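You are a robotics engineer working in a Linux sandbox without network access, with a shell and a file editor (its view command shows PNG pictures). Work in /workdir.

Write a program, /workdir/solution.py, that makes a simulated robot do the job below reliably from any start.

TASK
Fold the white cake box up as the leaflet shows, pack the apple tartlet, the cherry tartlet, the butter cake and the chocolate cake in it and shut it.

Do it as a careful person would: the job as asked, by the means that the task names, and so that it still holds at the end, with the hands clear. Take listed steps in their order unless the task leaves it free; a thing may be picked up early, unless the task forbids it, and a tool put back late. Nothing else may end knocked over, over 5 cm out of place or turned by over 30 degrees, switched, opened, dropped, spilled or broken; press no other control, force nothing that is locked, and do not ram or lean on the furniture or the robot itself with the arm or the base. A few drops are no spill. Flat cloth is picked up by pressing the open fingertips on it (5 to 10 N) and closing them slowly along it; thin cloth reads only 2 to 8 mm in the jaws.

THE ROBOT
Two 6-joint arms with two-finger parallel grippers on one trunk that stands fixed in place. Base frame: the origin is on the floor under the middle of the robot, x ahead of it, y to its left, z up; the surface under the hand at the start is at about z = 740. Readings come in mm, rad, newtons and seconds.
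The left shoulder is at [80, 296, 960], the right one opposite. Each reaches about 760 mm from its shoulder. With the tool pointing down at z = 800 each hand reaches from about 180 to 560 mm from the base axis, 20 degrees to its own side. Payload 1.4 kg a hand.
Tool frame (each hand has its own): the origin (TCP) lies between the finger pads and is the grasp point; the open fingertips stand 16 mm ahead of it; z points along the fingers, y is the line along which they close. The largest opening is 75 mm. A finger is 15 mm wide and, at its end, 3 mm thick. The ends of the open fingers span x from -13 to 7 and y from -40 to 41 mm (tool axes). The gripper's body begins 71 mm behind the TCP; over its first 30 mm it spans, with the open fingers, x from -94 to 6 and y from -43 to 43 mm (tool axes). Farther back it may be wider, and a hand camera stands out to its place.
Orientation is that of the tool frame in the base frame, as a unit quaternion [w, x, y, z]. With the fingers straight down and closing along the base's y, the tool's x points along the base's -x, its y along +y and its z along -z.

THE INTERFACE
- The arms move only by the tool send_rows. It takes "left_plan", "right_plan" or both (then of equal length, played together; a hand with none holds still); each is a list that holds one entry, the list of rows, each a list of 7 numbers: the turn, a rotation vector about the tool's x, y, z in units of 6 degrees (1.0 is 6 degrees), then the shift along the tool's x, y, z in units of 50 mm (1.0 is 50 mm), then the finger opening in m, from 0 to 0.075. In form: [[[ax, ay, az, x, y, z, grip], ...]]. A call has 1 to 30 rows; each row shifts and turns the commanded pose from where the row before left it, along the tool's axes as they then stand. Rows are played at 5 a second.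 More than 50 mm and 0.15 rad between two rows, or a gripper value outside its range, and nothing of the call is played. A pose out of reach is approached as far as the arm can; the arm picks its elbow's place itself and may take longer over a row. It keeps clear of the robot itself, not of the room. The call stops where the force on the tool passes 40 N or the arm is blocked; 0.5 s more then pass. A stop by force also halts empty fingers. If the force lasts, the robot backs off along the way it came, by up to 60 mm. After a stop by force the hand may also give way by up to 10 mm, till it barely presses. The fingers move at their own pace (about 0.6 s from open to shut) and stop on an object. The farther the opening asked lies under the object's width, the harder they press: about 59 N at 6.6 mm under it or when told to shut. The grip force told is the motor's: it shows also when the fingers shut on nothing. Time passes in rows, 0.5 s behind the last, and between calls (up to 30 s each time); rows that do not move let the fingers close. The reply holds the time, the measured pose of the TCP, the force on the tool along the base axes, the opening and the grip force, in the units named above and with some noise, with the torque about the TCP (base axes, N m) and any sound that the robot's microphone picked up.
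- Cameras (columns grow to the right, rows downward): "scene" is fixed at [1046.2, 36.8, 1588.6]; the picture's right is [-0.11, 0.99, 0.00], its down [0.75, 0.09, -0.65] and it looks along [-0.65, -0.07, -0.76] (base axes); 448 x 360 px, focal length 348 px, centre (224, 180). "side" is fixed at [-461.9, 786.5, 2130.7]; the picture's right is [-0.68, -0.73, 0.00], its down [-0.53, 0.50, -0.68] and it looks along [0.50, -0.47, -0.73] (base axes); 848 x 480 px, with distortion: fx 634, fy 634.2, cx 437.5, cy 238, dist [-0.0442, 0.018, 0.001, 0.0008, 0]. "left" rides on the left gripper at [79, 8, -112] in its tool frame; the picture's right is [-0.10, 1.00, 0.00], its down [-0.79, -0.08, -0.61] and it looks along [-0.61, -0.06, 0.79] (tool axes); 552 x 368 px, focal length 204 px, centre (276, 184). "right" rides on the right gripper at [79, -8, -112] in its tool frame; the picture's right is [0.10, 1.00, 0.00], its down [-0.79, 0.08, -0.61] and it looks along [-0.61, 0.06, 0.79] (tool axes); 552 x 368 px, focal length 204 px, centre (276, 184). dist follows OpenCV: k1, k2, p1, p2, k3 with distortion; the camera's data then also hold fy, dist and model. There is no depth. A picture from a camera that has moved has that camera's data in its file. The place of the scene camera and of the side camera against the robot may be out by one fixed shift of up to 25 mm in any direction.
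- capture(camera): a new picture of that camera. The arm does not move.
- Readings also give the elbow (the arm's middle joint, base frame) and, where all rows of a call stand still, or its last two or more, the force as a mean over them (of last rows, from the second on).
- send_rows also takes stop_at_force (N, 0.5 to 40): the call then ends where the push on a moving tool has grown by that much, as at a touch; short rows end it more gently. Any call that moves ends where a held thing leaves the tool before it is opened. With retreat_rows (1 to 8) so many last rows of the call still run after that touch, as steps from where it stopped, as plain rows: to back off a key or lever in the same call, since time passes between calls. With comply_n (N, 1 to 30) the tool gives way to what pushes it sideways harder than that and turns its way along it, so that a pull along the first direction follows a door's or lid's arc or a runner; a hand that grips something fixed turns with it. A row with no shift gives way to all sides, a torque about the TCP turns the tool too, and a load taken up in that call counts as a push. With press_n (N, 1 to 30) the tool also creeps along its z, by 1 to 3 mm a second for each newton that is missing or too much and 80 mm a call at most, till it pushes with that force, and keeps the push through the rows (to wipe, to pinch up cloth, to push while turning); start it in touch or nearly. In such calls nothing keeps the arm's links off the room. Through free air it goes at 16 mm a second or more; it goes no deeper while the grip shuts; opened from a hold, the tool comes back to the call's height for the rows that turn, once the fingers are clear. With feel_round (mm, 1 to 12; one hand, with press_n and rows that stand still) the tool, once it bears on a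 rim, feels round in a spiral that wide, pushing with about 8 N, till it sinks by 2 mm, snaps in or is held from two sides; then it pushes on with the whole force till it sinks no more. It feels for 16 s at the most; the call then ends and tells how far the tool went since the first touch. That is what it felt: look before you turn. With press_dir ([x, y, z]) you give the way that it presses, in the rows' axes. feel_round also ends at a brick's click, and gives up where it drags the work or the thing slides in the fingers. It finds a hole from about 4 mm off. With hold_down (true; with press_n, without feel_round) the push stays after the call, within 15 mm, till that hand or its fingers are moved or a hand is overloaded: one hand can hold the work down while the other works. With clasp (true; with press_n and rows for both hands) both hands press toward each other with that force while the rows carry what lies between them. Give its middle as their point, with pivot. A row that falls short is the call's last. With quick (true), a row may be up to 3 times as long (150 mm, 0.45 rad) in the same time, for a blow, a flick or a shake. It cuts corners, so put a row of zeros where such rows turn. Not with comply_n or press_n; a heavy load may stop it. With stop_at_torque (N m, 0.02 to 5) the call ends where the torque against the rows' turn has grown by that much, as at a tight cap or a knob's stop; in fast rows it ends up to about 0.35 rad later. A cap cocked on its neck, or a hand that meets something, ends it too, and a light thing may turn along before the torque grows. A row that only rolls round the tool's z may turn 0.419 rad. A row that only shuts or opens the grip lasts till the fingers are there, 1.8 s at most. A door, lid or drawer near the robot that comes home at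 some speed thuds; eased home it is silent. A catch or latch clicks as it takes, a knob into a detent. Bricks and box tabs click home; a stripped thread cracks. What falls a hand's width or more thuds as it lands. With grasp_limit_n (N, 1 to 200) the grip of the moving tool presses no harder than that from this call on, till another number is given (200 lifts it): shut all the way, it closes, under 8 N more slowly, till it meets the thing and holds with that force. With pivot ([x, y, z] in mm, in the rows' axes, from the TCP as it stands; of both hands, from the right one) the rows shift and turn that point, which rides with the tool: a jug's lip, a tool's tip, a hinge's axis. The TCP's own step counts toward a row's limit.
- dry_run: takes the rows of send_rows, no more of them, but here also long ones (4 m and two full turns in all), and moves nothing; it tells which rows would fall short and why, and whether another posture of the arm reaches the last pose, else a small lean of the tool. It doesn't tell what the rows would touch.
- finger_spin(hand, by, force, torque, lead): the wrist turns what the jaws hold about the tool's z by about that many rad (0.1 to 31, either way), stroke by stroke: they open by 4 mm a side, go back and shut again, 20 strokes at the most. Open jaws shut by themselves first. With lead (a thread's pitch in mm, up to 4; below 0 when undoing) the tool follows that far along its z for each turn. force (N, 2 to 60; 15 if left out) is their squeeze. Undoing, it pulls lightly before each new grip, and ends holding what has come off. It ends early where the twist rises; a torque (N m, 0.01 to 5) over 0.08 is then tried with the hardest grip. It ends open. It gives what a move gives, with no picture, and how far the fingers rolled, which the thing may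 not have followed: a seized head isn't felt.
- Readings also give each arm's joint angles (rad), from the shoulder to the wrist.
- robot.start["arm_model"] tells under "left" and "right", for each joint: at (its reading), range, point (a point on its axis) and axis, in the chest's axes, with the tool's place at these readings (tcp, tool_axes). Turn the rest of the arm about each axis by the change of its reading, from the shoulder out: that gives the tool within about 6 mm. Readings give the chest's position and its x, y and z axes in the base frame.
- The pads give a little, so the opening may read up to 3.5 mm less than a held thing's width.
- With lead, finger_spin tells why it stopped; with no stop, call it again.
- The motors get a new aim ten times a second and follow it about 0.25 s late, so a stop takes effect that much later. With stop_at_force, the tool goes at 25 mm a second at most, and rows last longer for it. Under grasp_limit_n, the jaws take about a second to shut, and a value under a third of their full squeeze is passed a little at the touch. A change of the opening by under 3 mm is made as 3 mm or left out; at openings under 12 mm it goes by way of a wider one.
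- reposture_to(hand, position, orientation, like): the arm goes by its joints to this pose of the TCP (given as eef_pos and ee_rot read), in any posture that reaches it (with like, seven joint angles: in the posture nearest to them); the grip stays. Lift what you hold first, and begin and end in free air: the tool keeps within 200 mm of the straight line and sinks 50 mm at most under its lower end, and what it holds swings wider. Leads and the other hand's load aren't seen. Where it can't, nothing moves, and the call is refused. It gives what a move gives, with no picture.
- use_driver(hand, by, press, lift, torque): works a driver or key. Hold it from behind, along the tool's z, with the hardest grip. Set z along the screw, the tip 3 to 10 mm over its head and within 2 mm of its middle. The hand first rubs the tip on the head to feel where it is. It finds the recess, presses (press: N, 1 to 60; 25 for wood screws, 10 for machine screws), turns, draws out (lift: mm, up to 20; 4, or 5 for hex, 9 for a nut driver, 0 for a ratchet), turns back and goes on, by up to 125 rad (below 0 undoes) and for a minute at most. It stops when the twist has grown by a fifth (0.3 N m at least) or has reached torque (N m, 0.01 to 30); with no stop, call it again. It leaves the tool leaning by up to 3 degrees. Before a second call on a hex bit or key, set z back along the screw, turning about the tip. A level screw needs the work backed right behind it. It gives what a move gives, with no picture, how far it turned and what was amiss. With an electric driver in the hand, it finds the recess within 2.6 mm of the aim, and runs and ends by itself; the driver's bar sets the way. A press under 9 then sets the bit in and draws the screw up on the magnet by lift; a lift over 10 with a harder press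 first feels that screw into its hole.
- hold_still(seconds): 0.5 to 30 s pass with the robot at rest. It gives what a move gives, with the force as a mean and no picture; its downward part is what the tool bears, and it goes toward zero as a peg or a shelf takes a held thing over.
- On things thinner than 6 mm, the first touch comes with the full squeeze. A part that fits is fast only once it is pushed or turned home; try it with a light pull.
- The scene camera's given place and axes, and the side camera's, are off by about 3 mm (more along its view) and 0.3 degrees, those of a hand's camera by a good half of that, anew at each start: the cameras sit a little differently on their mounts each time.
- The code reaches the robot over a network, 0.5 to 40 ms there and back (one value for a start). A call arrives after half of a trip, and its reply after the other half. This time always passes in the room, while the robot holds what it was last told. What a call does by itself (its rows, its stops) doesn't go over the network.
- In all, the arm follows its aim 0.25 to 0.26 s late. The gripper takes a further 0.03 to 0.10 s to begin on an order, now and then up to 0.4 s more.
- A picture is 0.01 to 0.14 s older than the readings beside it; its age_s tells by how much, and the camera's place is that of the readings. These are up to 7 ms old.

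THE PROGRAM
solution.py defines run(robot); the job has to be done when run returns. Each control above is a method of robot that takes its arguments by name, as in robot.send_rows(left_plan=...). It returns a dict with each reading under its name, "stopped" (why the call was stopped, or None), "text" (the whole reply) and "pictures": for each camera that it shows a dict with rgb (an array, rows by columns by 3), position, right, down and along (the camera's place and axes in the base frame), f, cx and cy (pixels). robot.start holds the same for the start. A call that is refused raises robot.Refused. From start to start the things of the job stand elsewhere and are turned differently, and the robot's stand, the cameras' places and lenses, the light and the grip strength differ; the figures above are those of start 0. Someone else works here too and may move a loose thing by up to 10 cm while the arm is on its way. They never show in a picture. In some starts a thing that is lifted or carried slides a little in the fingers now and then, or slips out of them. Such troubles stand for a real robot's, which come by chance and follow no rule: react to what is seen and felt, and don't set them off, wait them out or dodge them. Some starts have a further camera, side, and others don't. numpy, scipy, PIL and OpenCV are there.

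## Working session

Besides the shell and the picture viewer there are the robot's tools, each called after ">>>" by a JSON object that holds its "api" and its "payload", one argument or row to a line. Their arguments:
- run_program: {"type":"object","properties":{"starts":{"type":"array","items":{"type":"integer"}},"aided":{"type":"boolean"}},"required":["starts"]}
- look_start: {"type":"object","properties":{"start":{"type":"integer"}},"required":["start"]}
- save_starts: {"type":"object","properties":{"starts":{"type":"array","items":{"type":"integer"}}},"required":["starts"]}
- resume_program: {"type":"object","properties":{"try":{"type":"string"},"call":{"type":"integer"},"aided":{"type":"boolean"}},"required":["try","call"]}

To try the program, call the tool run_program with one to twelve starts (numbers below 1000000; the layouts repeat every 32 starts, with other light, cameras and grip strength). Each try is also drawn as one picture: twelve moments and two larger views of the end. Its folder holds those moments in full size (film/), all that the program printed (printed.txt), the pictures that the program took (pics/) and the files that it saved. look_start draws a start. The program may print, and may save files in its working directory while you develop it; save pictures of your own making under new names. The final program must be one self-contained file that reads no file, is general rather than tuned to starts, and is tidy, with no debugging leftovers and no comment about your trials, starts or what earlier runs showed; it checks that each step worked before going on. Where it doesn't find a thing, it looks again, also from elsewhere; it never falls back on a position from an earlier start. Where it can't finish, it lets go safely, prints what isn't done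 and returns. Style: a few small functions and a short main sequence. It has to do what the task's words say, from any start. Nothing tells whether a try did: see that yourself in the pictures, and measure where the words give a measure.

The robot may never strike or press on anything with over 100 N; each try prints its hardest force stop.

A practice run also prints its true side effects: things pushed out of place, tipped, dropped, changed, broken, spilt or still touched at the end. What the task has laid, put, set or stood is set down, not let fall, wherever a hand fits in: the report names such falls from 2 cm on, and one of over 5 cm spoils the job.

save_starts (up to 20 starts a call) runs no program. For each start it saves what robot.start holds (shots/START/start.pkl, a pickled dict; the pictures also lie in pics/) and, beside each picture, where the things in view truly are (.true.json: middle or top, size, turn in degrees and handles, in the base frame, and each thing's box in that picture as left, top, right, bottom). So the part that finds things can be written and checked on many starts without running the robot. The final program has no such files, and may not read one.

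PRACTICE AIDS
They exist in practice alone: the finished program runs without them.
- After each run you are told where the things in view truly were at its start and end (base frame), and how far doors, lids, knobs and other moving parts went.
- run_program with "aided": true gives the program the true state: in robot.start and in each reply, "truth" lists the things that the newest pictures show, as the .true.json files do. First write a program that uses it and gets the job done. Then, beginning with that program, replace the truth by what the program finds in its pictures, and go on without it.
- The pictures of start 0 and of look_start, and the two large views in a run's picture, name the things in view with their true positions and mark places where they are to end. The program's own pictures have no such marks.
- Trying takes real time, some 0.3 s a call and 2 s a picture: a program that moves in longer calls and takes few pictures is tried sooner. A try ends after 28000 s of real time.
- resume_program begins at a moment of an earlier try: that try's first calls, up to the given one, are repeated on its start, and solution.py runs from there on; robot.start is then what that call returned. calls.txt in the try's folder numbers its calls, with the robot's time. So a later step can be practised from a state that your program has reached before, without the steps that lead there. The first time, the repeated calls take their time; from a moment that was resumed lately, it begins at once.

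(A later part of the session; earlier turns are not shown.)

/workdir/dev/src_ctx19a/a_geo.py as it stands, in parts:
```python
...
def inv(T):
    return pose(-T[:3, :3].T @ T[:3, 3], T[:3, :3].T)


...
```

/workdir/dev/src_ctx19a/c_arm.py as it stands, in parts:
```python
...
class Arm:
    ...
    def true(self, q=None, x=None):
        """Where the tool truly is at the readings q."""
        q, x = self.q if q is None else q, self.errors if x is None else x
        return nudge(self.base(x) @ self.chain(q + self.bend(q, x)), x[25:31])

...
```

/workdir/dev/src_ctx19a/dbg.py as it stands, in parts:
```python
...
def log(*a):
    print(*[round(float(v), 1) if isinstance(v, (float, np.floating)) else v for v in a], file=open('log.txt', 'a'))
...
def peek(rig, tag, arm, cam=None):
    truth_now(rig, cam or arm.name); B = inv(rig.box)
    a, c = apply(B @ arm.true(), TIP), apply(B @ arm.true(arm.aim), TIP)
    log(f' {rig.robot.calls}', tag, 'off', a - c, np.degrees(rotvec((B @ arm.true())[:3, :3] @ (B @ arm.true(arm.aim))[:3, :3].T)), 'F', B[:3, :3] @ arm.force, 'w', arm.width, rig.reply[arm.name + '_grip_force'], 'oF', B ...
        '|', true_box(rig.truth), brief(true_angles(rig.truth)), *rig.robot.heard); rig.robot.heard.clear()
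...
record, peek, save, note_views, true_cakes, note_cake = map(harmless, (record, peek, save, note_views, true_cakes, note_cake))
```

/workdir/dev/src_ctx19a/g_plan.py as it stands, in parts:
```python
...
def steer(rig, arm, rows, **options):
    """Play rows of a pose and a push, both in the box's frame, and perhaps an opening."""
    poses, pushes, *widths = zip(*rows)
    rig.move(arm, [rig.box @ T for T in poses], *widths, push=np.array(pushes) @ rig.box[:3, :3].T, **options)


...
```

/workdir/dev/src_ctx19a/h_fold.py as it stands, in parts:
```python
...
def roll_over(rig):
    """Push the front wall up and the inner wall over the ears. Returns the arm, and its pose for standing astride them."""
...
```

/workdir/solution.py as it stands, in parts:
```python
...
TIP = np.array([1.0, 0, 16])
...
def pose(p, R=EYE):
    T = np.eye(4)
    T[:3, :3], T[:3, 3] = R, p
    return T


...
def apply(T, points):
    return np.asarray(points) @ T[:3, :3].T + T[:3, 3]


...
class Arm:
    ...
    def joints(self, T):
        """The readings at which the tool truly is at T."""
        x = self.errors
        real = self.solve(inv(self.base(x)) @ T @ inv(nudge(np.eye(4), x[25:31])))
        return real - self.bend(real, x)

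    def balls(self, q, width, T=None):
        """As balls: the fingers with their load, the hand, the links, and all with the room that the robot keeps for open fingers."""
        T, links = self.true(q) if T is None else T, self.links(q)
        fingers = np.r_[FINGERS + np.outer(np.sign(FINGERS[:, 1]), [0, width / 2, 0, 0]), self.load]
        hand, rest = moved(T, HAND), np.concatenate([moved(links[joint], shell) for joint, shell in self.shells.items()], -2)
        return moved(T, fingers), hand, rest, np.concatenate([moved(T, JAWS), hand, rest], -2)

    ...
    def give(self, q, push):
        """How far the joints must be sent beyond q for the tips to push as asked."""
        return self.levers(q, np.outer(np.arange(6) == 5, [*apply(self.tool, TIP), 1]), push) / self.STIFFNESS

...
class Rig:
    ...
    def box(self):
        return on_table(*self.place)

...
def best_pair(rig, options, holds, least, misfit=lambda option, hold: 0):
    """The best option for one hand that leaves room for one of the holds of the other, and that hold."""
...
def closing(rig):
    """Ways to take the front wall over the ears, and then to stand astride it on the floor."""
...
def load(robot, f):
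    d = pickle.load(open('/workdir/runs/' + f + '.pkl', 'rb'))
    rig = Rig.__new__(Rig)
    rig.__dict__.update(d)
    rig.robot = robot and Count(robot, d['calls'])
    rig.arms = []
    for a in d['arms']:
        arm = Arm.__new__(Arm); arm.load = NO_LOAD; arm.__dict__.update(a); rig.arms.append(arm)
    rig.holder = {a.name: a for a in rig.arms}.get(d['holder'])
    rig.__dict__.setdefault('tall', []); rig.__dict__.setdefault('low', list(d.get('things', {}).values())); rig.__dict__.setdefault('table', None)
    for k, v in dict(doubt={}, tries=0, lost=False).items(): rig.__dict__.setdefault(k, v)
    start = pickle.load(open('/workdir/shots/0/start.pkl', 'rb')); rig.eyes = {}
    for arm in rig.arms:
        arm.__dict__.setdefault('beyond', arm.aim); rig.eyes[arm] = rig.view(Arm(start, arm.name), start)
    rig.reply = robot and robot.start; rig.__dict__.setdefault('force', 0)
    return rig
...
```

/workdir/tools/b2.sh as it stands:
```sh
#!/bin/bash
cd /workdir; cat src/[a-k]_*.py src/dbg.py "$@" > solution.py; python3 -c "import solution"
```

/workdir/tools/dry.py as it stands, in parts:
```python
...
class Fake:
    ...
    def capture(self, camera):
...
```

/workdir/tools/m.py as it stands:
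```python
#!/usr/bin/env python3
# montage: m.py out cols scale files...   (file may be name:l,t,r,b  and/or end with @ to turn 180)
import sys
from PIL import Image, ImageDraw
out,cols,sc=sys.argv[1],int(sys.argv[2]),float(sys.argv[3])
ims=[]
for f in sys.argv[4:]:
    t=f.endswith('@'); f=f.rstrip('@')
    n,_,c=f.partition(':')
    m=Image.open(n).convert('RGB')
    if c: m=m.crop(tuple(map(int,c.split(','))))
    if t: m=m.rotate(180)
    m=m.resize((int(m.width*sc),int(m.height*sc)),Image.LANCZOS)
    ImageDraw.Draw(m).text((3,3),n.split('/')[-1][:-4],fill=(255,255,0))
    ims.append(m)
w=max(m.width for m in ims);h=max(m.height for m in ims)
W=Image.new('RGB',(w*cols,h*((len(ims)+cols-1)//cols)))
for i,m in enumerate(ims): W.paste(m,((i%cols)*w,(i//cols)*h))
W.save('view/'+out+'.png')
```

```bash
cd /workdir; cat > /tmp/t1.py <<'E'
import sys; sys.path.insert(0,'/workdir')
import numpy as np, solution as S, os
os.chdir('/tmp')
from solution import *
rig=load(None,'073_start1748/258')
spots = list(itertools.product((-40, -20, 0, 20, 40), (20, 42)))
holds = functools.partial(pressing, rig, spots, 17)
misfit = lambda *pair: abs(np.subtract(*(apply(way[2][-1][0], TIP) for way in pair)) @ rig.box[:3, :3] @ X) / 6
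opt, hold = best_pair(rig, closing(rig), holds, 0, misfit)
print(opt[0].name, opt[1], hold[0].name, hold[1], hold[4])
print('home', opt[4].round(2)); print('hold', hold[3].round(2))
A, H = opt[0], hold[0]
names = ['JAW']*8+['cam','c2','c3','m1','m2','m3']+['body']*9+['L3']*4+['L2']*4+['L1']*5
def near(qa, qh):
    a=A.balls(qa,0)[3]; h=H.balls(qh,0)[3]
    d=cdist(a[:,:3],h[:,:3])-a[:,3:]-h[:,3]
    o=np.dstack(np.unravel_index(np.argsort(d.ravel())[:3], d.shape))[0]
    return [(names[i],i,names[j],j,round(d[i,j])) for i,j in o]
home=rig.box@opt[4]; qa=A.joints(home); qa2=qa+A.give(qa, rig.box[:3,:3]@np.array([0,2,-1]))
for up in (0,15,30,45):
    qh=H.joints(pose(up*Z)@rig.box@hold[3])
    print(up, near(qa,qh), near(qa2,qh))
E
python3 /tmp/t1.py; grep -h "would meet" runs/0[4-7]*/log.txt | cut -c1-120 | sort | uniq -c | sort -rn | head -20; grep -l "would meet" runs/0[5-7]*/log.txt
```

```text
right 3.75 left 6.0 17.0
home [[ -1.    0.    0.3  41.8]
 [  0.    1.    0.  -70.5]
 [ -0.3   0.   -1.   20.5]
 [  0.    0.    0.    1. ]]
hold [[-0.3  0.9  0.3 15. ]
 [ 0.6  0.5 -0.6 51.1]
 [-0.7 -0.  -0.7 18.7]
 [ 0.   0.   0.   1. ]]
0 [('L3', np.int64(25), 'body', np.int64(15), 35), ('L3', np.int64(25), 'body', np.int64(16), 36), ('body', np.int64(22), 'JAW', np.int64(4), 43)] [('body', np.int64(22), 'JAW', np.int64(4), 35), ('L3', np.int64(25), 'body', np.int64(16), 36), ('L3', np.int64(25), 'body', np.int64(15), 36)]
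15 [('L3', np.int64(25), 'body', np.int64(15), 27), ('L3', np.int64(25), 'body', np.int64(16), 27), ('L3', np.int64(25), 'JAW', np.int64(0), 32)] [('L3', np.int64(25), 'body', np.int64(16), 26), ('L3', np.int64(25), 'body', np.int64(15), 27), ('L3', np.int64(25), 'JAW', np.int64(0), 32)]
30 [('L3', np.int64(25), 'body', np.int64(15), 20), ('L3', np.int64(25), 'body', np.int64(16), 20), ('L3', np.int64(25), 'JAW', np.int64(0), 22)] [('L3', np.int64(25), 'body', np.int64(16), 18), ('L3', np.int64(25), 'body', np.int64(15), 19), ('L3', np.int64(25), 'JAW', np.int64(0), 22)]
45 [('L3', np.int64(25), 'JAW', np.int64(0), 15), ('L3', np.int64(25), 'body', np.int64(15), 16), ('L3', np.int64(25), 'body', np.int64(16), 16)] [('L3', np.int64(25), 'body', np.int64(16), 12), ('L3', np.int64(25), 'JAW', np.int64(0), 13), ('L3', np.int64(25), 'body', np.int64(15), 13)]
      3 SHORT row 3 (row 3: the arm would meet the other arm; short by 10.0 mm
      3 SHORT row 13 (row 13: the arm would meet the robot's body; short by 9.0 mm
      2 SHORT row 1 (row 1: the arm would meet the other arm; short by 3.0 mm
      1 SHORT row 9 (row 9: the arm would meet the robot's body; short by 3.0 mm
      1 SHORT row 8 (row 8: the arm would meet the other arm; short by 2.0 mm
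      1 SHORT row 6 (row 6: the arm would meet the robot's body; short by 7.0 mm
      1 SHORT row 6 (row 6: the arm would meet the robot's body; short by 5.0 mm
      1 SHORT row 6 (row 6: the arm would meet the other arm; short by 5.0 mm
      1 SHORT row 5 (row 5: the arm would meet the robot's body; short by 11.0 mm
      1 SHORT row 5 (row 5: the arm would meet the other arm; short by 9.0 mm
      1 SHORT row 5 (row 5: the arm would meet the other arm; short by 8.0 mm
      1 SHORT row 5 (row 5: the arm would meet the other arm; short by 12.0 mm
      1 SHORT row 3 (row 3: the arm would meet the robot's body; short by 22.0 mm
      1 SHORT row 3 (row 3: the arm would meet the other arm; short by 19.0 mm
      1 SHORT row 3 (row 3: the arm would meet the other arm; short by 18.0 mm
      1 SHORT row 3 (row 3: the arm would meet the other arm; short by 15.0 mm
      1 SHORT row 3 (row 3: the arm would meet the other arm; short by 13.0 mm
      1 SHORT row 25 (row 25: the arm would meet the other arm; short by 12.0 mm
      1 SHORT row 21 (row 21: the arm would meet the other arm; short by 8.0 mm
      1 SHORT row 21 (row 21: the arm would meet the other arm; short by 13.0 mm
runs/053_start11/log.txt
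runs/053_start7/log.txt
runs/053_start8/log.txt
runs/057_start178/log.txt
runs/057_start348/log.txt
runs/057_start46/log.txt
runs/058_start416/log.txt
runs/058_start453/log.txt
runs/058_start527/log.txt
runs/059_start1127/log.txt
runs/059_start416/log.txt
runs/059_start901/log.txt
runs/059_start987/log.txt
runs/066_start1224/log.txt
runs/073_start1748/log.txt
runs/073_start1916/log.txt
```

View /workdir/runs/073_start1748/film.png

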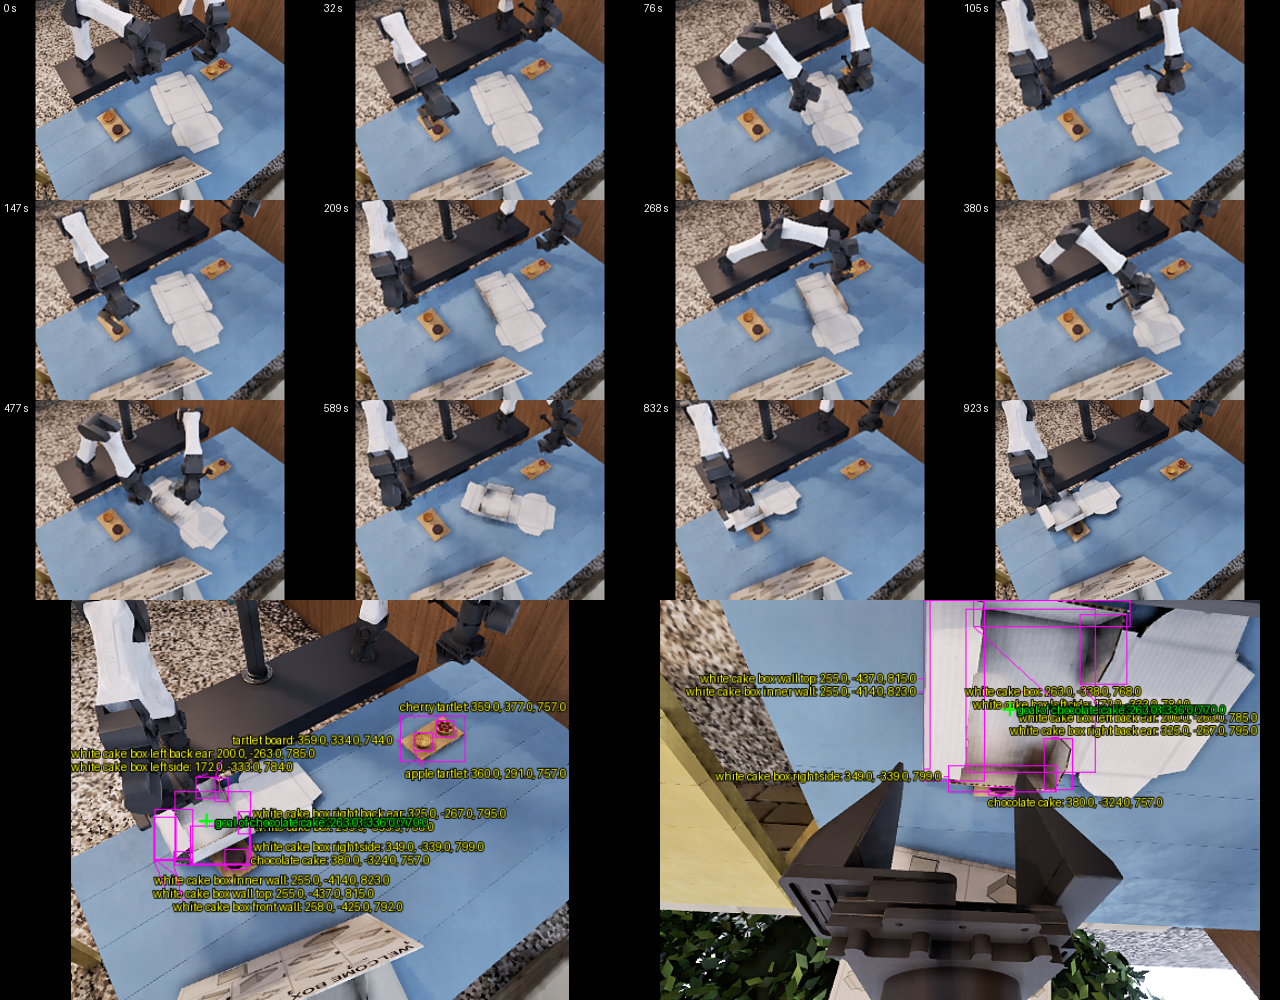

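```bash
cd /workdir; cat dev/r.py
cat > dev/p1.py <<'E'
def run(robot):
    rig = load(robot, '073_start1602/308')
    arm, home = roll_over(rig)
    height = lambda T: (inv(rig.box) @ T - home)[2, 3]
    top, force = height(arm.true(arm.aim)), 9
    log('top', top, height(arm.true()), 'home', home[:3].round(2))
    rows = [(pose([0, 13, up]) @ home, [0, 2, -force], 36) for up in (top, top, *np.linspace(top, 0, 12))]
    for a, b in ((0, 2), (2, 5), (5, 8), (8, 11), (11, 14)):
        steer(rig, arm, rows[a:b]); peek(rig, f'h={height(arm.true()):.1f}', arm)
        if a in (0, 8, 11): rig.robot.capture(camera='left'); rig.robot.capture(camera='scene')
    steer(rig, arm, [(pose(13 * Y) @ home, [0, 2, 6 - force], 36)]); peek(rig, f'h={height(arm.true()):.1f}', arm)
E
tools/b2.sh dev/p1.py
```

```text
def run(robot):
    def misfit(f):
        d = pickle.load(open('/workdir/runs/' + f + '.pkl', 'rb'))
        return sum(np.linalg.norm(a['read'][:3, 3] - robot.start[a['name'] + '_eef_pos']) for a in d['arms'])
    f = min(RESUMES, key=misfit); only = RESUMES[f]; log('RESUMED', f, misfit(f))
    rig = load(robot, f)
    if isinstance(only, list):
        for action, part in only:
            log('STEP', action, part); globals()[action](rig, part); save(rig, action)
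    else:
        work(rig, STEPS[slice(*only)] if isinstance(only, tuple) else STEPS[only:])
```

>>> {"api": "resume_program", "payload": {
  "try": "073_start1602",
  "call": 308,
  "aided": true
}}

```text
start 1602: the program crashed; ended at 735 s after 23 calls; force stops 1, the hardest at 184 N; side effects: cake box is still touched; cake box front is still touched; cake box inner is still touched; picture: runs/074_start1602/film.png
truly, at the start (base frame, mm): white cake box middle [473.0, 197.0, 741.0], turned -70.0 degrees; apple tartlet middle [453.0, 519.0, 757.0], turned -161.0 degrees; white cake box inside top [474.0, 198.0, 743.0], turned -70.0 degrees; cherry tartlet middle [481.0, 438.0, 757.0], turned -121.0 degrees; butter cake middle [591.0, -238.0, 757.0], turned 120.0 degrees; chocolate cake middle [536.0, -172.0, 757.0], turned 160.0 degrees; white cake box left front ear middle [341.0, 266.0, 741.0], turned to -0.0 degrees (shut 90.0, open 0.0); white cake box front wall middle [381.0, 163.0, 741.0], turned to -0.0 degrees (shut 90.0, open 0.0); white cake box wall top middle [356.0, 154.0, 741.0], turned to -0.0 degrees (shut 90.0, open 0.0); white cake box inner wall middle [331.0, 145.0, 741.0], turned to 0.0 degrees (shut 90.0, open 0.0); white cake box left side middle [434.0, 301.0, 741.0], turned to 0.0 degrees (shut 90.0, open 0.0); white cake box left back ear middle [526.0, 334.0, 741.0], turned to 0.0 degrees (shut 90.0, open 0.0); white cake box right front ear middle [417.0, 60.0, 741.0], turned to -0.0 degrees (shut 90.0, open 0.0); white cake box back wall middle [564.0, 231.0, 741.0], turned to -0.0 degrees (shut 90.0, open 0.0); white cake box right side middle [511.0, 94.0, 741.0], turned to 0.0 degrees (shut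 90.0, open 0.0); tartlet board middle [467.0, 478.0, 744.0], turned -161.0 degrees
truly, at the end (base frame, mm): white cake box middle [337.0, -3.0, 742.0], turned -14.0 degrees; apple tartlet middle [453.0, 519.0, 757.0], turned -161.0 degrees; white cake box inside top [338.0, -1.0, 743.0], turned -14.0 degrees; cherry tartlet middle [481.0, 438.0, 757.0], turned -121.0 degrees; butter cake middle [591.0, -238.0, 757.0], turned 120.0 degrees; chocolate cake middle [536.0, -172.0, 757.0], turned 160.0 degrees; white cake box inner wall middle [324.0, -55.0, 769.0], turned to 46.6 degrees (shut 90.0, open 0.0); white cake box front wall middle [319.0, -75.0, 765.0], turned to 90.2 degrees (shut 90.0, open 0.0); white cake box wall top middle [320.0, -71.0, 788.0], turned to 96.9 degrees (shut 90.0, open 0.0); white cake box back wall middle [361.0, 92.0, 741.0], turned to 0.0 degrees (shut 90.0, open 0.0); white cake box right front ear middle [375.0, -85.0, 765.0], turned to 91.4 degrees (shut 90.0, open 0.0); white cake box left front ear middle [264.0, -56.0, 765.0], turned to 91.5 degrees (shut 90.0, open 0.0); white cake box left back ear middle [295.0, 75.0, 765.0], turned to 103.4 degrees (shut 90.0, open 0.0); white cake box right back ear middle [412.0, 50.0, 765.0], turned to 91.6 degrees (shut 90.0, open 0.0); white cake box left side middle [254.0, 19.0, 765.0], turned to 90.6 degrees (shut 90.0, open 0.0); white cake box right side middle [421.0, -24.0, 765.0], turned to 90.6 degrees (shut 90.0, open 0.0)
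truly, parts that move: white cake box left front ear turns from 90 (shut) to 0 (open) degrees: -0 at the start, -14.7 to 155.9 on the way, 91.5 at the end; white cake box front wall turns from 90 (shut) to 0 (open) degrees: -0 at the start, -1.5 to 91.9 on the way, 90.2 at the end; white cake box wall top turns from 90 (shut) to 0 (open) degrees: -0 at the start, -0.1 to 96.9 on the way, 96.9 at the end; white cake box inner wall turns from 90 (shut) to 0 (open) degrees: 0 at the start, 0 to 46.6 on the way, 46.6 at the end; white cake box left side turns from 90 (shut) to 0 (open) degrees: 0 at the start, 0 to 141.6 on the way, 90.6 at the end; white cake box left back ear turns from 90 (shut) to 0 (open) degrees: 0 at the start, -14.7 to 172 on the way, 103.4 at the end; white cake box right front ear turns from 90 (shut) to 0 (open) degrees: -0 at the start, -15.6 to 155.5 on the way, 91.4 at the end; white cake box back wall turns from 90 (shut) to 0 (open) degrees: -0 at the start, -5.1 to 13.2 on the way, 0 at the end
Traceback (most recent call last):
  File "solution.py", line 1865, in run
    steer(rig, arm, rows[a:b]); peek(rig, f'h={height(arm.true()):.1f}', arm)
    ~~~~~^^^^^^^^^^^^^^^^^^^^^
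  File "solution.py", line 921, in steer
    rig.move(arm, [rig.box @ T for T in poses], *widths, push=np.array(pushes) @ rig.box[:3, :3].T, **options)
    ~~~~~~~~^^^^^^^^^^^^^^^^^^^^^^^^^^^^^^^^^^^^^^^^^^^^^^^^^^^^^^^^^^^^^^^^^^^^^^^^^^^^^^^^^^^^^^^^^^^^^^^^^^
  File "solution.py", line 672, in move
    self.together({arm: (poses, grip, push)}, **options)
    ~~~~~~~~~~~~~^^^^^^^^^^^^^^^^^^^^^^^^^^^^^^^^^^^^^^^
  File "solution.py", line 669, in together
    raise Trouble('an arm was stopped')
<run_path>.Trouble: an arm was stopped
```

```bash
cd /workdir; cut -c1-300 runs/074_start1602/log.txt; ls runs/074_start1602/pics | tail -22 | tr '\n' ' '; grep -h " down off" runs/0{66,73}*/log.txt | grep "w 3[5-7]" | cut -c1-110 | head -40
```

```text
plan roll the front wall over ('right', 0.0) ('left', np.float64(1.0))
  look310 61 62 255 [-0.3  2.6  2.1  0.3 -0.6  1.2] ls:89~2/79 lbe:92~2/104 
  look314 77 83 192 [-0.5  1.9  1.2 -0.  -0.  -0.2] ls:89~2/79 lbe:92~2/104 
 315 behind off [-1.9 -5.3 -1.5] [-0.4  0.5 -0.4] F [-0.1  0.4  0. ] w 12.0 0.1 oF [-0.4 -0.8 18.7] | [338.  -2. 741. -14.   0.] fro=21.5 lbe=103.5 lfe=90.9 ls=78.7 rbe=91.6 rfe=90.6 rs=83.9
 318 rolled off [3.1 0.7 4.1] [ 0.7 -0.6 -0.5] F [ 0.3  1.7 10.6] w 48.6 0.6 oF [-0.2 -0.  17.5] | [339.  -2. 741. -14.   0.] fro=90.3 inn=16.8 lbe=103.4 lfe=105.7 ls=91.7 rbe=91.6 rfe=105.6 rs=91.7 top=86.4
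top 33.9 38.0 home [[ -1.    0.    0.    1. ]
 [  0.    1.    0.  -70.5]
 [  0.    0.   -1.   19.5]]
 320 h=37.9 off [2.  0.7 4. ] [ 1.2 -0.2 -0.5] F [-2.  -4.4 10.1] w 38.0 11.4 oF [-1.  -0.6 18.5] | [339.  -2. 741. -14.   0.] fro=90.1 inn=18.6 lbe=103.4 lfe=105.0 ls=91.7 rbe=91.6 rfe=105.0 rs=91.7 top=85.9
 324 h=37.4 off [2.4 1.  9.8] [ 1.2 -0.3 -0.5] F [-1.6 -4.3 15.5] w 37.7 10.4 oF [ 0.1  0.2 17.4] | [339.  -2. 741. -14.   0.] fro=90.1 inn=19.2 lbe=103.4 lfe=104.7 ls=91.7 rbe=91.6 rfe=104.7 rs=91.7 top=85.7
 326 h=36.6 off [ 2.2  1.  18.1] [ 1.1 -0.1 -0.5] F [-1.2 -6.4 21. ] w 37.4 9.6 oF [-0.7  0.2 18.6] | [339.  -2. 741. -14.   0.] fro=90.2 inn=21.4 lbe=103.4 lfe=104.3 ls=91.7 rbe=91.6 rfe=104.3 rs=91.7 top=84.9
 328 h=34.8 off [ 2.1  0.7 25.6] [ 1.  -0.1 -0.6] F [ 0.7 -4.9 23.7] w 37.2 7.6 oF [ 0.3 -0.2 18.2] | [339.  -2. 741. -14.   0.] fro=90.3 inn=25.9 lbe=103.4 lfe=103.6 ls=91.7 rbe=91.6 rfe=103.6 rs=91.7 top=83.0
STOP stopped in row 3 (right hand): the force on the tool passed its limit at 184 N (the readings are from after the stop); the commanded pose is now the measured one
360_right.json 360_right.png 361_right.json 361_right.png 365_right.json 365_right.png 367_right.json 367_right.png 368_left.json 368_left.png 369_scene.json 369_scene.png 371_right.json 371_right.png 373_right.json 373_right.png 375_right.json 375_right.png 376_left.json 376_left.png 377_scene.json 377_scene.png  293 down off [-2.4  2.7 -1.3] [ 1.   0.2 -0.6] F [-0.7 -1.9  2. ] w 36.4 2.1 oF [-1.   0.9 18. ] | [396. -42.
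 269 down off [ 1.3  0.1 -2. ] [ 0.1 -0.5 -0.7] F [ 0.  -1.1  3. ] w 36.1 2.4 oF [-1.4 -1.4 17.1] | [412.  -1.
 268 down off [-0.2 -0.6 -2.9] [-0.1 -0.  -0.4] F [-0.3 -1.4  3.1] w 35.9 1.8 oF [-0.7 -0.5 16.7] | [416.  -4.
 304 down off [ 1.6  0.  -3. ] [ 0.2 -0.   0.5] F [ 0.3 -2.   5.2] w 35.9 0.3 oF [ 1.4  1.1 13.7] | [422.   0.
 324 down off [ 5.3 -0.7 -2.2] [ 0.3 -1.1 -0.4] F [ 0.9 -0.7  4.5] w 36.5 2.0 oF [-1.4 -0.7 14.7] | [401. -26.
 279 down off [ 0.6  1.9 -1.3] [ 0.3 -0.3 -0.8] F [-0.  -1.1  3.7] w 35.3 8.2 oF [-0.8  1.3 14. ] | [418.   6.
 370 down off [-2.   0.5 -2.6] [0.3 0.1 0.3] F [-0.2 -1.   2.4] w 36.1 2.7 oF [-1.9  0.5 11.8] | [ 436.    7. 
 288 down off [ 1.9 -1.5 -2.2] [-0.2  0.   0.5] F [-0.5 -2.4  4.2] w 36.3 1.9 oF [ 1.3  0.3 16.8] | [ 383.  -5
 264 down off [ 0.4 -0.8 -1.2] [-0.3 -0.2 -0.2] F [ 1.  -3.1  4.3] w 36.4 9.0 oF [-0.8  0.5 16.7] | [339.   6.
 291 down off [-0.9  0.9 -1.5] [ 0.3  0.2 -0.5] F [-0.1 -2.5  6.4] w 35.8 2.0 oF [-1.3  0.  17.7] | [400. -48.
 248 down off [ 2.6  1.4 -0.9] [ 0.7 -0.3 -0.3] F [ 2.3 -0.6  3.7] w 36.0 1.9 oF [-2.1 -0.1 14. ] | [334.  -1.
 266 down off [ 8.8  1.8 -3.6] [ 1.3 -1.8 -0.1] F [ 0.9 -2.7  4.5] w 36.5 2.5 oF [-0.2  0.4 16.7] | [484.  63.
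 403 down off [-1.4  0.4 -0.6] [ 0.2  0.2 -0.8] F [ 1.4 -1.2  5.5] w 35.7 2.2 oF [ 1.   0.  16.9] | [402.  -7.
 350 down off [ 6.1 -4.5  0.5] [-1.7 -1.5 -0.1] F [-0.2 -3.2  4.4] w 36.1 3.8 oF [ 1.4 -0.4 17.9] | [342.  -5.
 354 down off [ 7.8 -5.7  0.1] [-1.9 -1.2  0. ] F [-0.5 -3.9  9. ] w 35.9 1.3 oF [ 0.2  0.1 17.4] | [342.  -5.
 358 down off [ 8.9 -5.9 -0.3] [-2.  -1.3 -0. ] F [-1.6 -4.9 13.2] w 35.9 0.0 oF [-0.3  0.2 17.7] | [342.  -5.
 390 down off [-2.5 -0.2 -1. ] [ 0.   0.5 -0.1] F [-1.9 -3.2  5.5] w 36.4 1.3 oF [ 1.   1.4 15.3] | [342.  -3.
 292 down off [ 1.4  1.  -0.8] [ 0.5  0.3 -0.1] F [-0.1 -1.7  4.6] w 36.3 2.0 oF [-1.6 -1.7 14.3] | [425.  -5.
 336 down off [ 2.6 -0.1 -1.3] [ 0.  -0.4 -0.2] F [ 0.1 -1.4  4.2] w 36.0 3.2 oF [ 0.1  1.5 13.7] | [414.  -1.
 254 down off [ 3.9  1.5 -2.5] [ 0.5 -1.5 -0.5] F [-1.  -2.7  3. ] w 36.6 2.8 oF [-0.1 -0.4 12.4] | [415.  -3.
 272 down off [-0.2 -0.5 -2.4] [ 0.1 -0.3 -0.4] F [ 0.  -1.5  5.4] w 36.5 2.3 oF [-0.1  1.4 17.5] | [420.  -3.
 397 down off [-0.4  0.9 -0.8] [-0.1 -0.3 -0.1] F [-0.8 -2.4  3.6] w 36.5 3.1 oF [-0.9  0.1 17.1] | [390. -24.
 256 down off [ 3.2 -3.2 -2.2] [-0.7 -1.1  0.2] F [ 0.2 -1.8  5.5] w 36.2 0.0 oF [-1.5 -0.7 17.9] | [416.   6.
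 309 down off [ 1.7  0.8 -3.3] [ 0.7 -0.5  0.4] F [ 0.8 -4.1  3.4] w 36.1 1.9 oF [ 0.8  1.3 18.2] | [481.  32.
 272 down off [-8.1 -2.3 -1.5] [-0.5  0.6  0.6] F [ 0.4 -3.4  3.4] w 36.2 1.8 oF [ 1.3  0.  18.3] | [ 382.   3
 311 down off [-1.3  1.2 -1.3] [ 0.5  0.2 -0.5] F [1.8 0.  3.5] w 35.9 1.6 oF [-2.3  0.2 16.4] | [389.  12. 74
 263 down off [ 2.4  2.9 -2.8] [ 0.9 -0.2  0.2] F [-0.8 -1.4  2.5] w 35.7 1.8 oF [-0.9  0.5 19.5] | [486.   8.
```

```bash
cd /workdir; for f in runs/0{59,66,73}*/log.txt; do grep -h " rolled off" $f | sed "s|^|$(echo $f | cut -d/ -f2) |" ; done | sed -E 's/\[[^]]*\] F/F/; s/oF \[[^]]*\] \| \[[^]]*\]//; s/[lr]be=[-0-9.]* //g' | cut -c1-190; python3 tools/m.py out 2 1.0 runs/074_start1602/pics/376_left.png runs/074_start1602/pics/375_right.png runs/074_start1602/pics/377_scene.png runs/074_start1602/pics/368_left.png
```

```text
059_start1021  278 rolled off [-1.1  1.3 -3.6] F [-1.2  2.   4.6] w 48.5 1.8  fro=83.8 inn=28.5 lfe=89.3 ls=90.0 rfe=90.7 rs=90.4 top=87.9
059_start1054  273 rolled off [ 2.4 -3.7 -8.9] F [0.1 2.1 4.4] w 49.4 1.1  fro=87.8 inn=31.0 lfe=89.5 ls=90.7 rfe=90.1 rs=90.1 top=97.4
059_start1092  310 rolled off [-1.6  1.  -4.5] F [0.1 2.6 5. ] w 49.2 2.1  fro=85.7 inn=28.5 lfe=89.4 ls=90.0 rfe=89.4 rs=89.9 top=90.5
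059_start1127  286 rolled off [-1.8  0.1 -4.7] F [-0.1  3.   4.3] w 49.2 1.5  fro=85.2 inn=30.4 lfe=89.3 ls=90.0 rfe=89.4 rs=90.2 top=89.2
059_start416  289 rolled off [2.7 0.8 5.6] F [ 0.4  1.4 11.8] w 48.6 0.4  fro=91.1 inn=21.9 lfe=104.5 ls=91.7 rfe=104.5 rs=91.7 top=84.3
059_start494  289 rolled off [-2.9 -2.3 -1.5] F [-1.4  3.6  5.2] w 49.5 1.8  fro=84.3 inn=30.6 lfe=90.0 ls=90.2 rfe=91.4 rs=90.7 top=87.7
059_start663  247 rolled off [ 1.9  0.5 -1. ] F [0.7 2.  6.1] w 49.5 1.4  fro=82.8 inn=27.3 lfe=90.9 ls=90.3 rfe=89.2 rs=89.8 top=87.5
059_start885  258 rolled off [ 1.9 -1.7 -3. ] F [0.4 2.2 6.1] w 48.4 0.8  fro=87.2 inn=25.9 lfe=92.9 ls=91.6 rfe=91.5 rs=90.8 top=94.0
059_start901  308 rolled off [ 0.6  4.4 -2.1] F [-0.3  3.7  4.4] w 49.0 1.6  fro=85.3 inn=22.0 lfe=90.6 ls=90.3 rfe=89.3 rs=89.8 top=91.8
059_start943  285 rolled off [ -1.8  -7.9 -11. ] F [-1.6  2.5  4.6] w 48.6 1.2  fro=88.1 inn=39.9 lfe=89.9 ls=90.1 rfe=89.9 rs=90.1 top=97.3
059_start987  336 rolled off [1.5 1.7 1.8] F [2.1 2.9 6.4] w 48.8 1.0  fro=80.2 inn=19.2 lfe=89.0 ls=89.9 rfe=89.0 rs=89.9 top=90.0
066_start1153  291 rolled off [-0.7  0.8 -2.9] F [-0.5  3.1  4.9] w 49.0 1.8  fro=85.2 inn=31.2 lfe=89.3 ls=90.0 rfe=89.3 rs=89.9 top=88.9
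066_start1190  267 rolled off [ 1.2 -1.4 -6.1] F [-0.4  3.7  4.6] w 48.6 1.6  fro=84.5 inn=39.4 lfe=89.2 ls=89.6 rfe=89.2 rs=89.6 top=84.1
066_start1224  266 rolled off [ 1.7 -0.3 -4. ] F [-0.4  2.9  3.9] w 48.6 1.7  fro=83.9 inn=33.3 lfe=89.3 ls=90.0 rfe=89.7 rs=90.2 top=86.1
066_start1224  302 rolled off [ 1.1  1.5 -8.5] F [-1.1 -5.6  3.5] w 40.0 1.6  fro=90.7 inn=71.0 lfe=93.9 ls=84.9 rfe=93.9 rs=84.9 top=51.1
066_start1257  322 rolled off [ 3.8  0.6 -1.8] F [0.5 2.9 6.1] w 49.0 1.1  fro=83.4 inn=25.4 lfe=-44.7 ls=83.3 rfe=89.2 rs=89.9 top=89.0
066_start1290  277 rolled off [-0.7 -0.1 -0.1] F [-0.8  2.6  6.2] w 49.1 1.5  fro=84.1 inn=28.2 lfe=90.5 ls=90.4 rfe=90.4 rs=90.4 top=88.4
066_start1323  368 rolled off [-0.1  0.4 -1.6] F [0.8 3.2 5.5] w 49.4 1.5  fro=85.1 inn=21.4 lfe=89.8 ls=90.1 rfe=89.3 rs=89.8 top=91.8
066_start1356  286 rolled off [ 1.1 -1.4 -4.9] F [-0.9  3.6  4.6] w 49.1 2.1  fro=85.6 inn=30.8 lfe=89.3 ls=89.9 rfe=89.4 rs=89.9 top=89.7
066_start1389  262 rolled off [ 2.2 -2.6 -1.7] F [0.4 3.2 5.6] w 48.2 0.8  fro=86.8 inn=21.8 lfe=94.1 ls=91.7 rfe=93.4 rs=91.5 top=93.8
066_start1447  289 rolled off [-1.  -4.6 -6. ] F [0.2 2.8 5.6] w 49.3 1.0  fro=89.0 inn=27.6 lfe=91.7 ls=90.8 rfe=89.6 rs=90.4 top=98.0
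066_start1493  246 rolled off [ 1.3 -2.7 -1.6] F [0.8 2.7 6. ] w 48.6 1.8  fro=86.9 inn=23.9 lfe=93.4 ls=91.6 rfe=92.2 rs=91.0 top=93.6
066_start1522  264 rolled off [-0.6 -4.8 -3. ] F [-0.5  2.3  5.5] w 49.3 1.6  fro=84.5 inn=35.2 lfe=90.0 ls=90.3 rfe=89.3 rs=90.1 top=86.1
073_start1257  401 rolled off [ 0.1 -0.9  0.9] F [0.  1.5 7.9] w 49.4 0.9  fro=90.1 inn=26.0 lfe=93.6 ls=88.8 rfe=100.6 rs=91.7 top=85.8
073_start1602  318 rolled off [3.3 0.5 4.2] F [ 1.   1.9 10.5] w 48.6 0.6  fro=90.8 inn=18.1 lfe=105.7 ls=91.7 rfe=105.7 rs=91.7 top=85.5
073_start1602  348 rolled off [ -1.5 -27.6 -11.9] F [-0.2 -1.5  0.6] w 47.6 0.0  fro=39.7 inn=21.4 lfe=89.2 ls=83.7 rfe=89.2 rs=81.9 top=49.6
073_start1602  388 rolled off [0.1 2.4 6.9] F [-1.9 -8.1 10.7] w 41.1 1.8  fro=91.4 inn=61.3 lfe=101.4 ls=83.5 rfe=99.2 rs=82.8 top=39.4
073_start1648  290 rolled off [-1.3 -2.4 -6.5] F [-1.5  5.2  2.8] w 49.0 1.8  fro=87.6 inn=27.6 lfe=90.0 ls=89.9 rfe=90.0 rs=89.9 top=96.7
073_start1681  334 rolled off [ 1.5 -5.6 -5.1] F [-0.4  2.5  5.3] w 48.3 1.3  fro=88.7 inn=26.1 lfe=91.0 ls=90.2 rfe=91.3 rs=90.5 top=97.8
073_start1715  252 rolled off [ 1.6 -0.2 -0.9] F [0.  2.6 6.7] w 49.1 1.5  fro=82.7 inn=29.8 lfe=90.7 ls=90.4 rfe=90.6 rs=90.4 top=86.3
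073_start1748  270 rolled off [0.9 2.  8.5] F [ 0.5  1.5 11.3] w 49.0 0.8  fro=91.3 inn=45.4 lfe=105.3 ls=85.3 rfe=105.2 rs=85.3 top=53.2
073_start1782  395 rolled off [ 1.7  3.9 -3.9] F [1.  3.5 3.1] w 49.0 1.6  fro=87.4 inn=20.0 lfe=90.0 ls=90.0 rfe=89.8 rs=90.0 top=97.0
073_start1816  254 rolled off [3.  2.4 0.8] F [0.7 4.1 8.2] w 49.1 1.7  fro=87.3 inn=22.6 lfe=98.1 ls=91.7 rfe=97.4 rs=91.6 top=89.3
073_start1849  307 rolled off [-0.4  1.  -5.1] F [-1.6  4.2  4.4] w 49.5 1.9  fro=86.0 inn=29.6 lfe=90.5 ls=90.6 rfe=89.4 rs=89.9 top=90.7
073_start1882  270 rolled off [-6.6 -0.1 -1.9] F [-0.2  2.   5.6] w 49.4 1.0  fro=86.7 inn=18.6 lfe=92.3 ls=90.9 rfe=91.5 rs=90.6 top=94.2
073_start1916  309 rolled off [-0.5 -1.7 -4.7] F [1.3 3.3 4.6] w 48.6 1.2  fro=87.0 inn=29.1 lfe=89.4 ls=89.5 rfe=91.3 rs=90.7 top=93.2
073_start1951  261 rolled off [ 0.4  1.4 -3.3] F [-0.8  3.1  4.8] w 49.4 2.2  fro=85.9 inn=26.0 lfe=89.8 ls=90.2 rfe=89.4 rs=89.8 top=91.6
```

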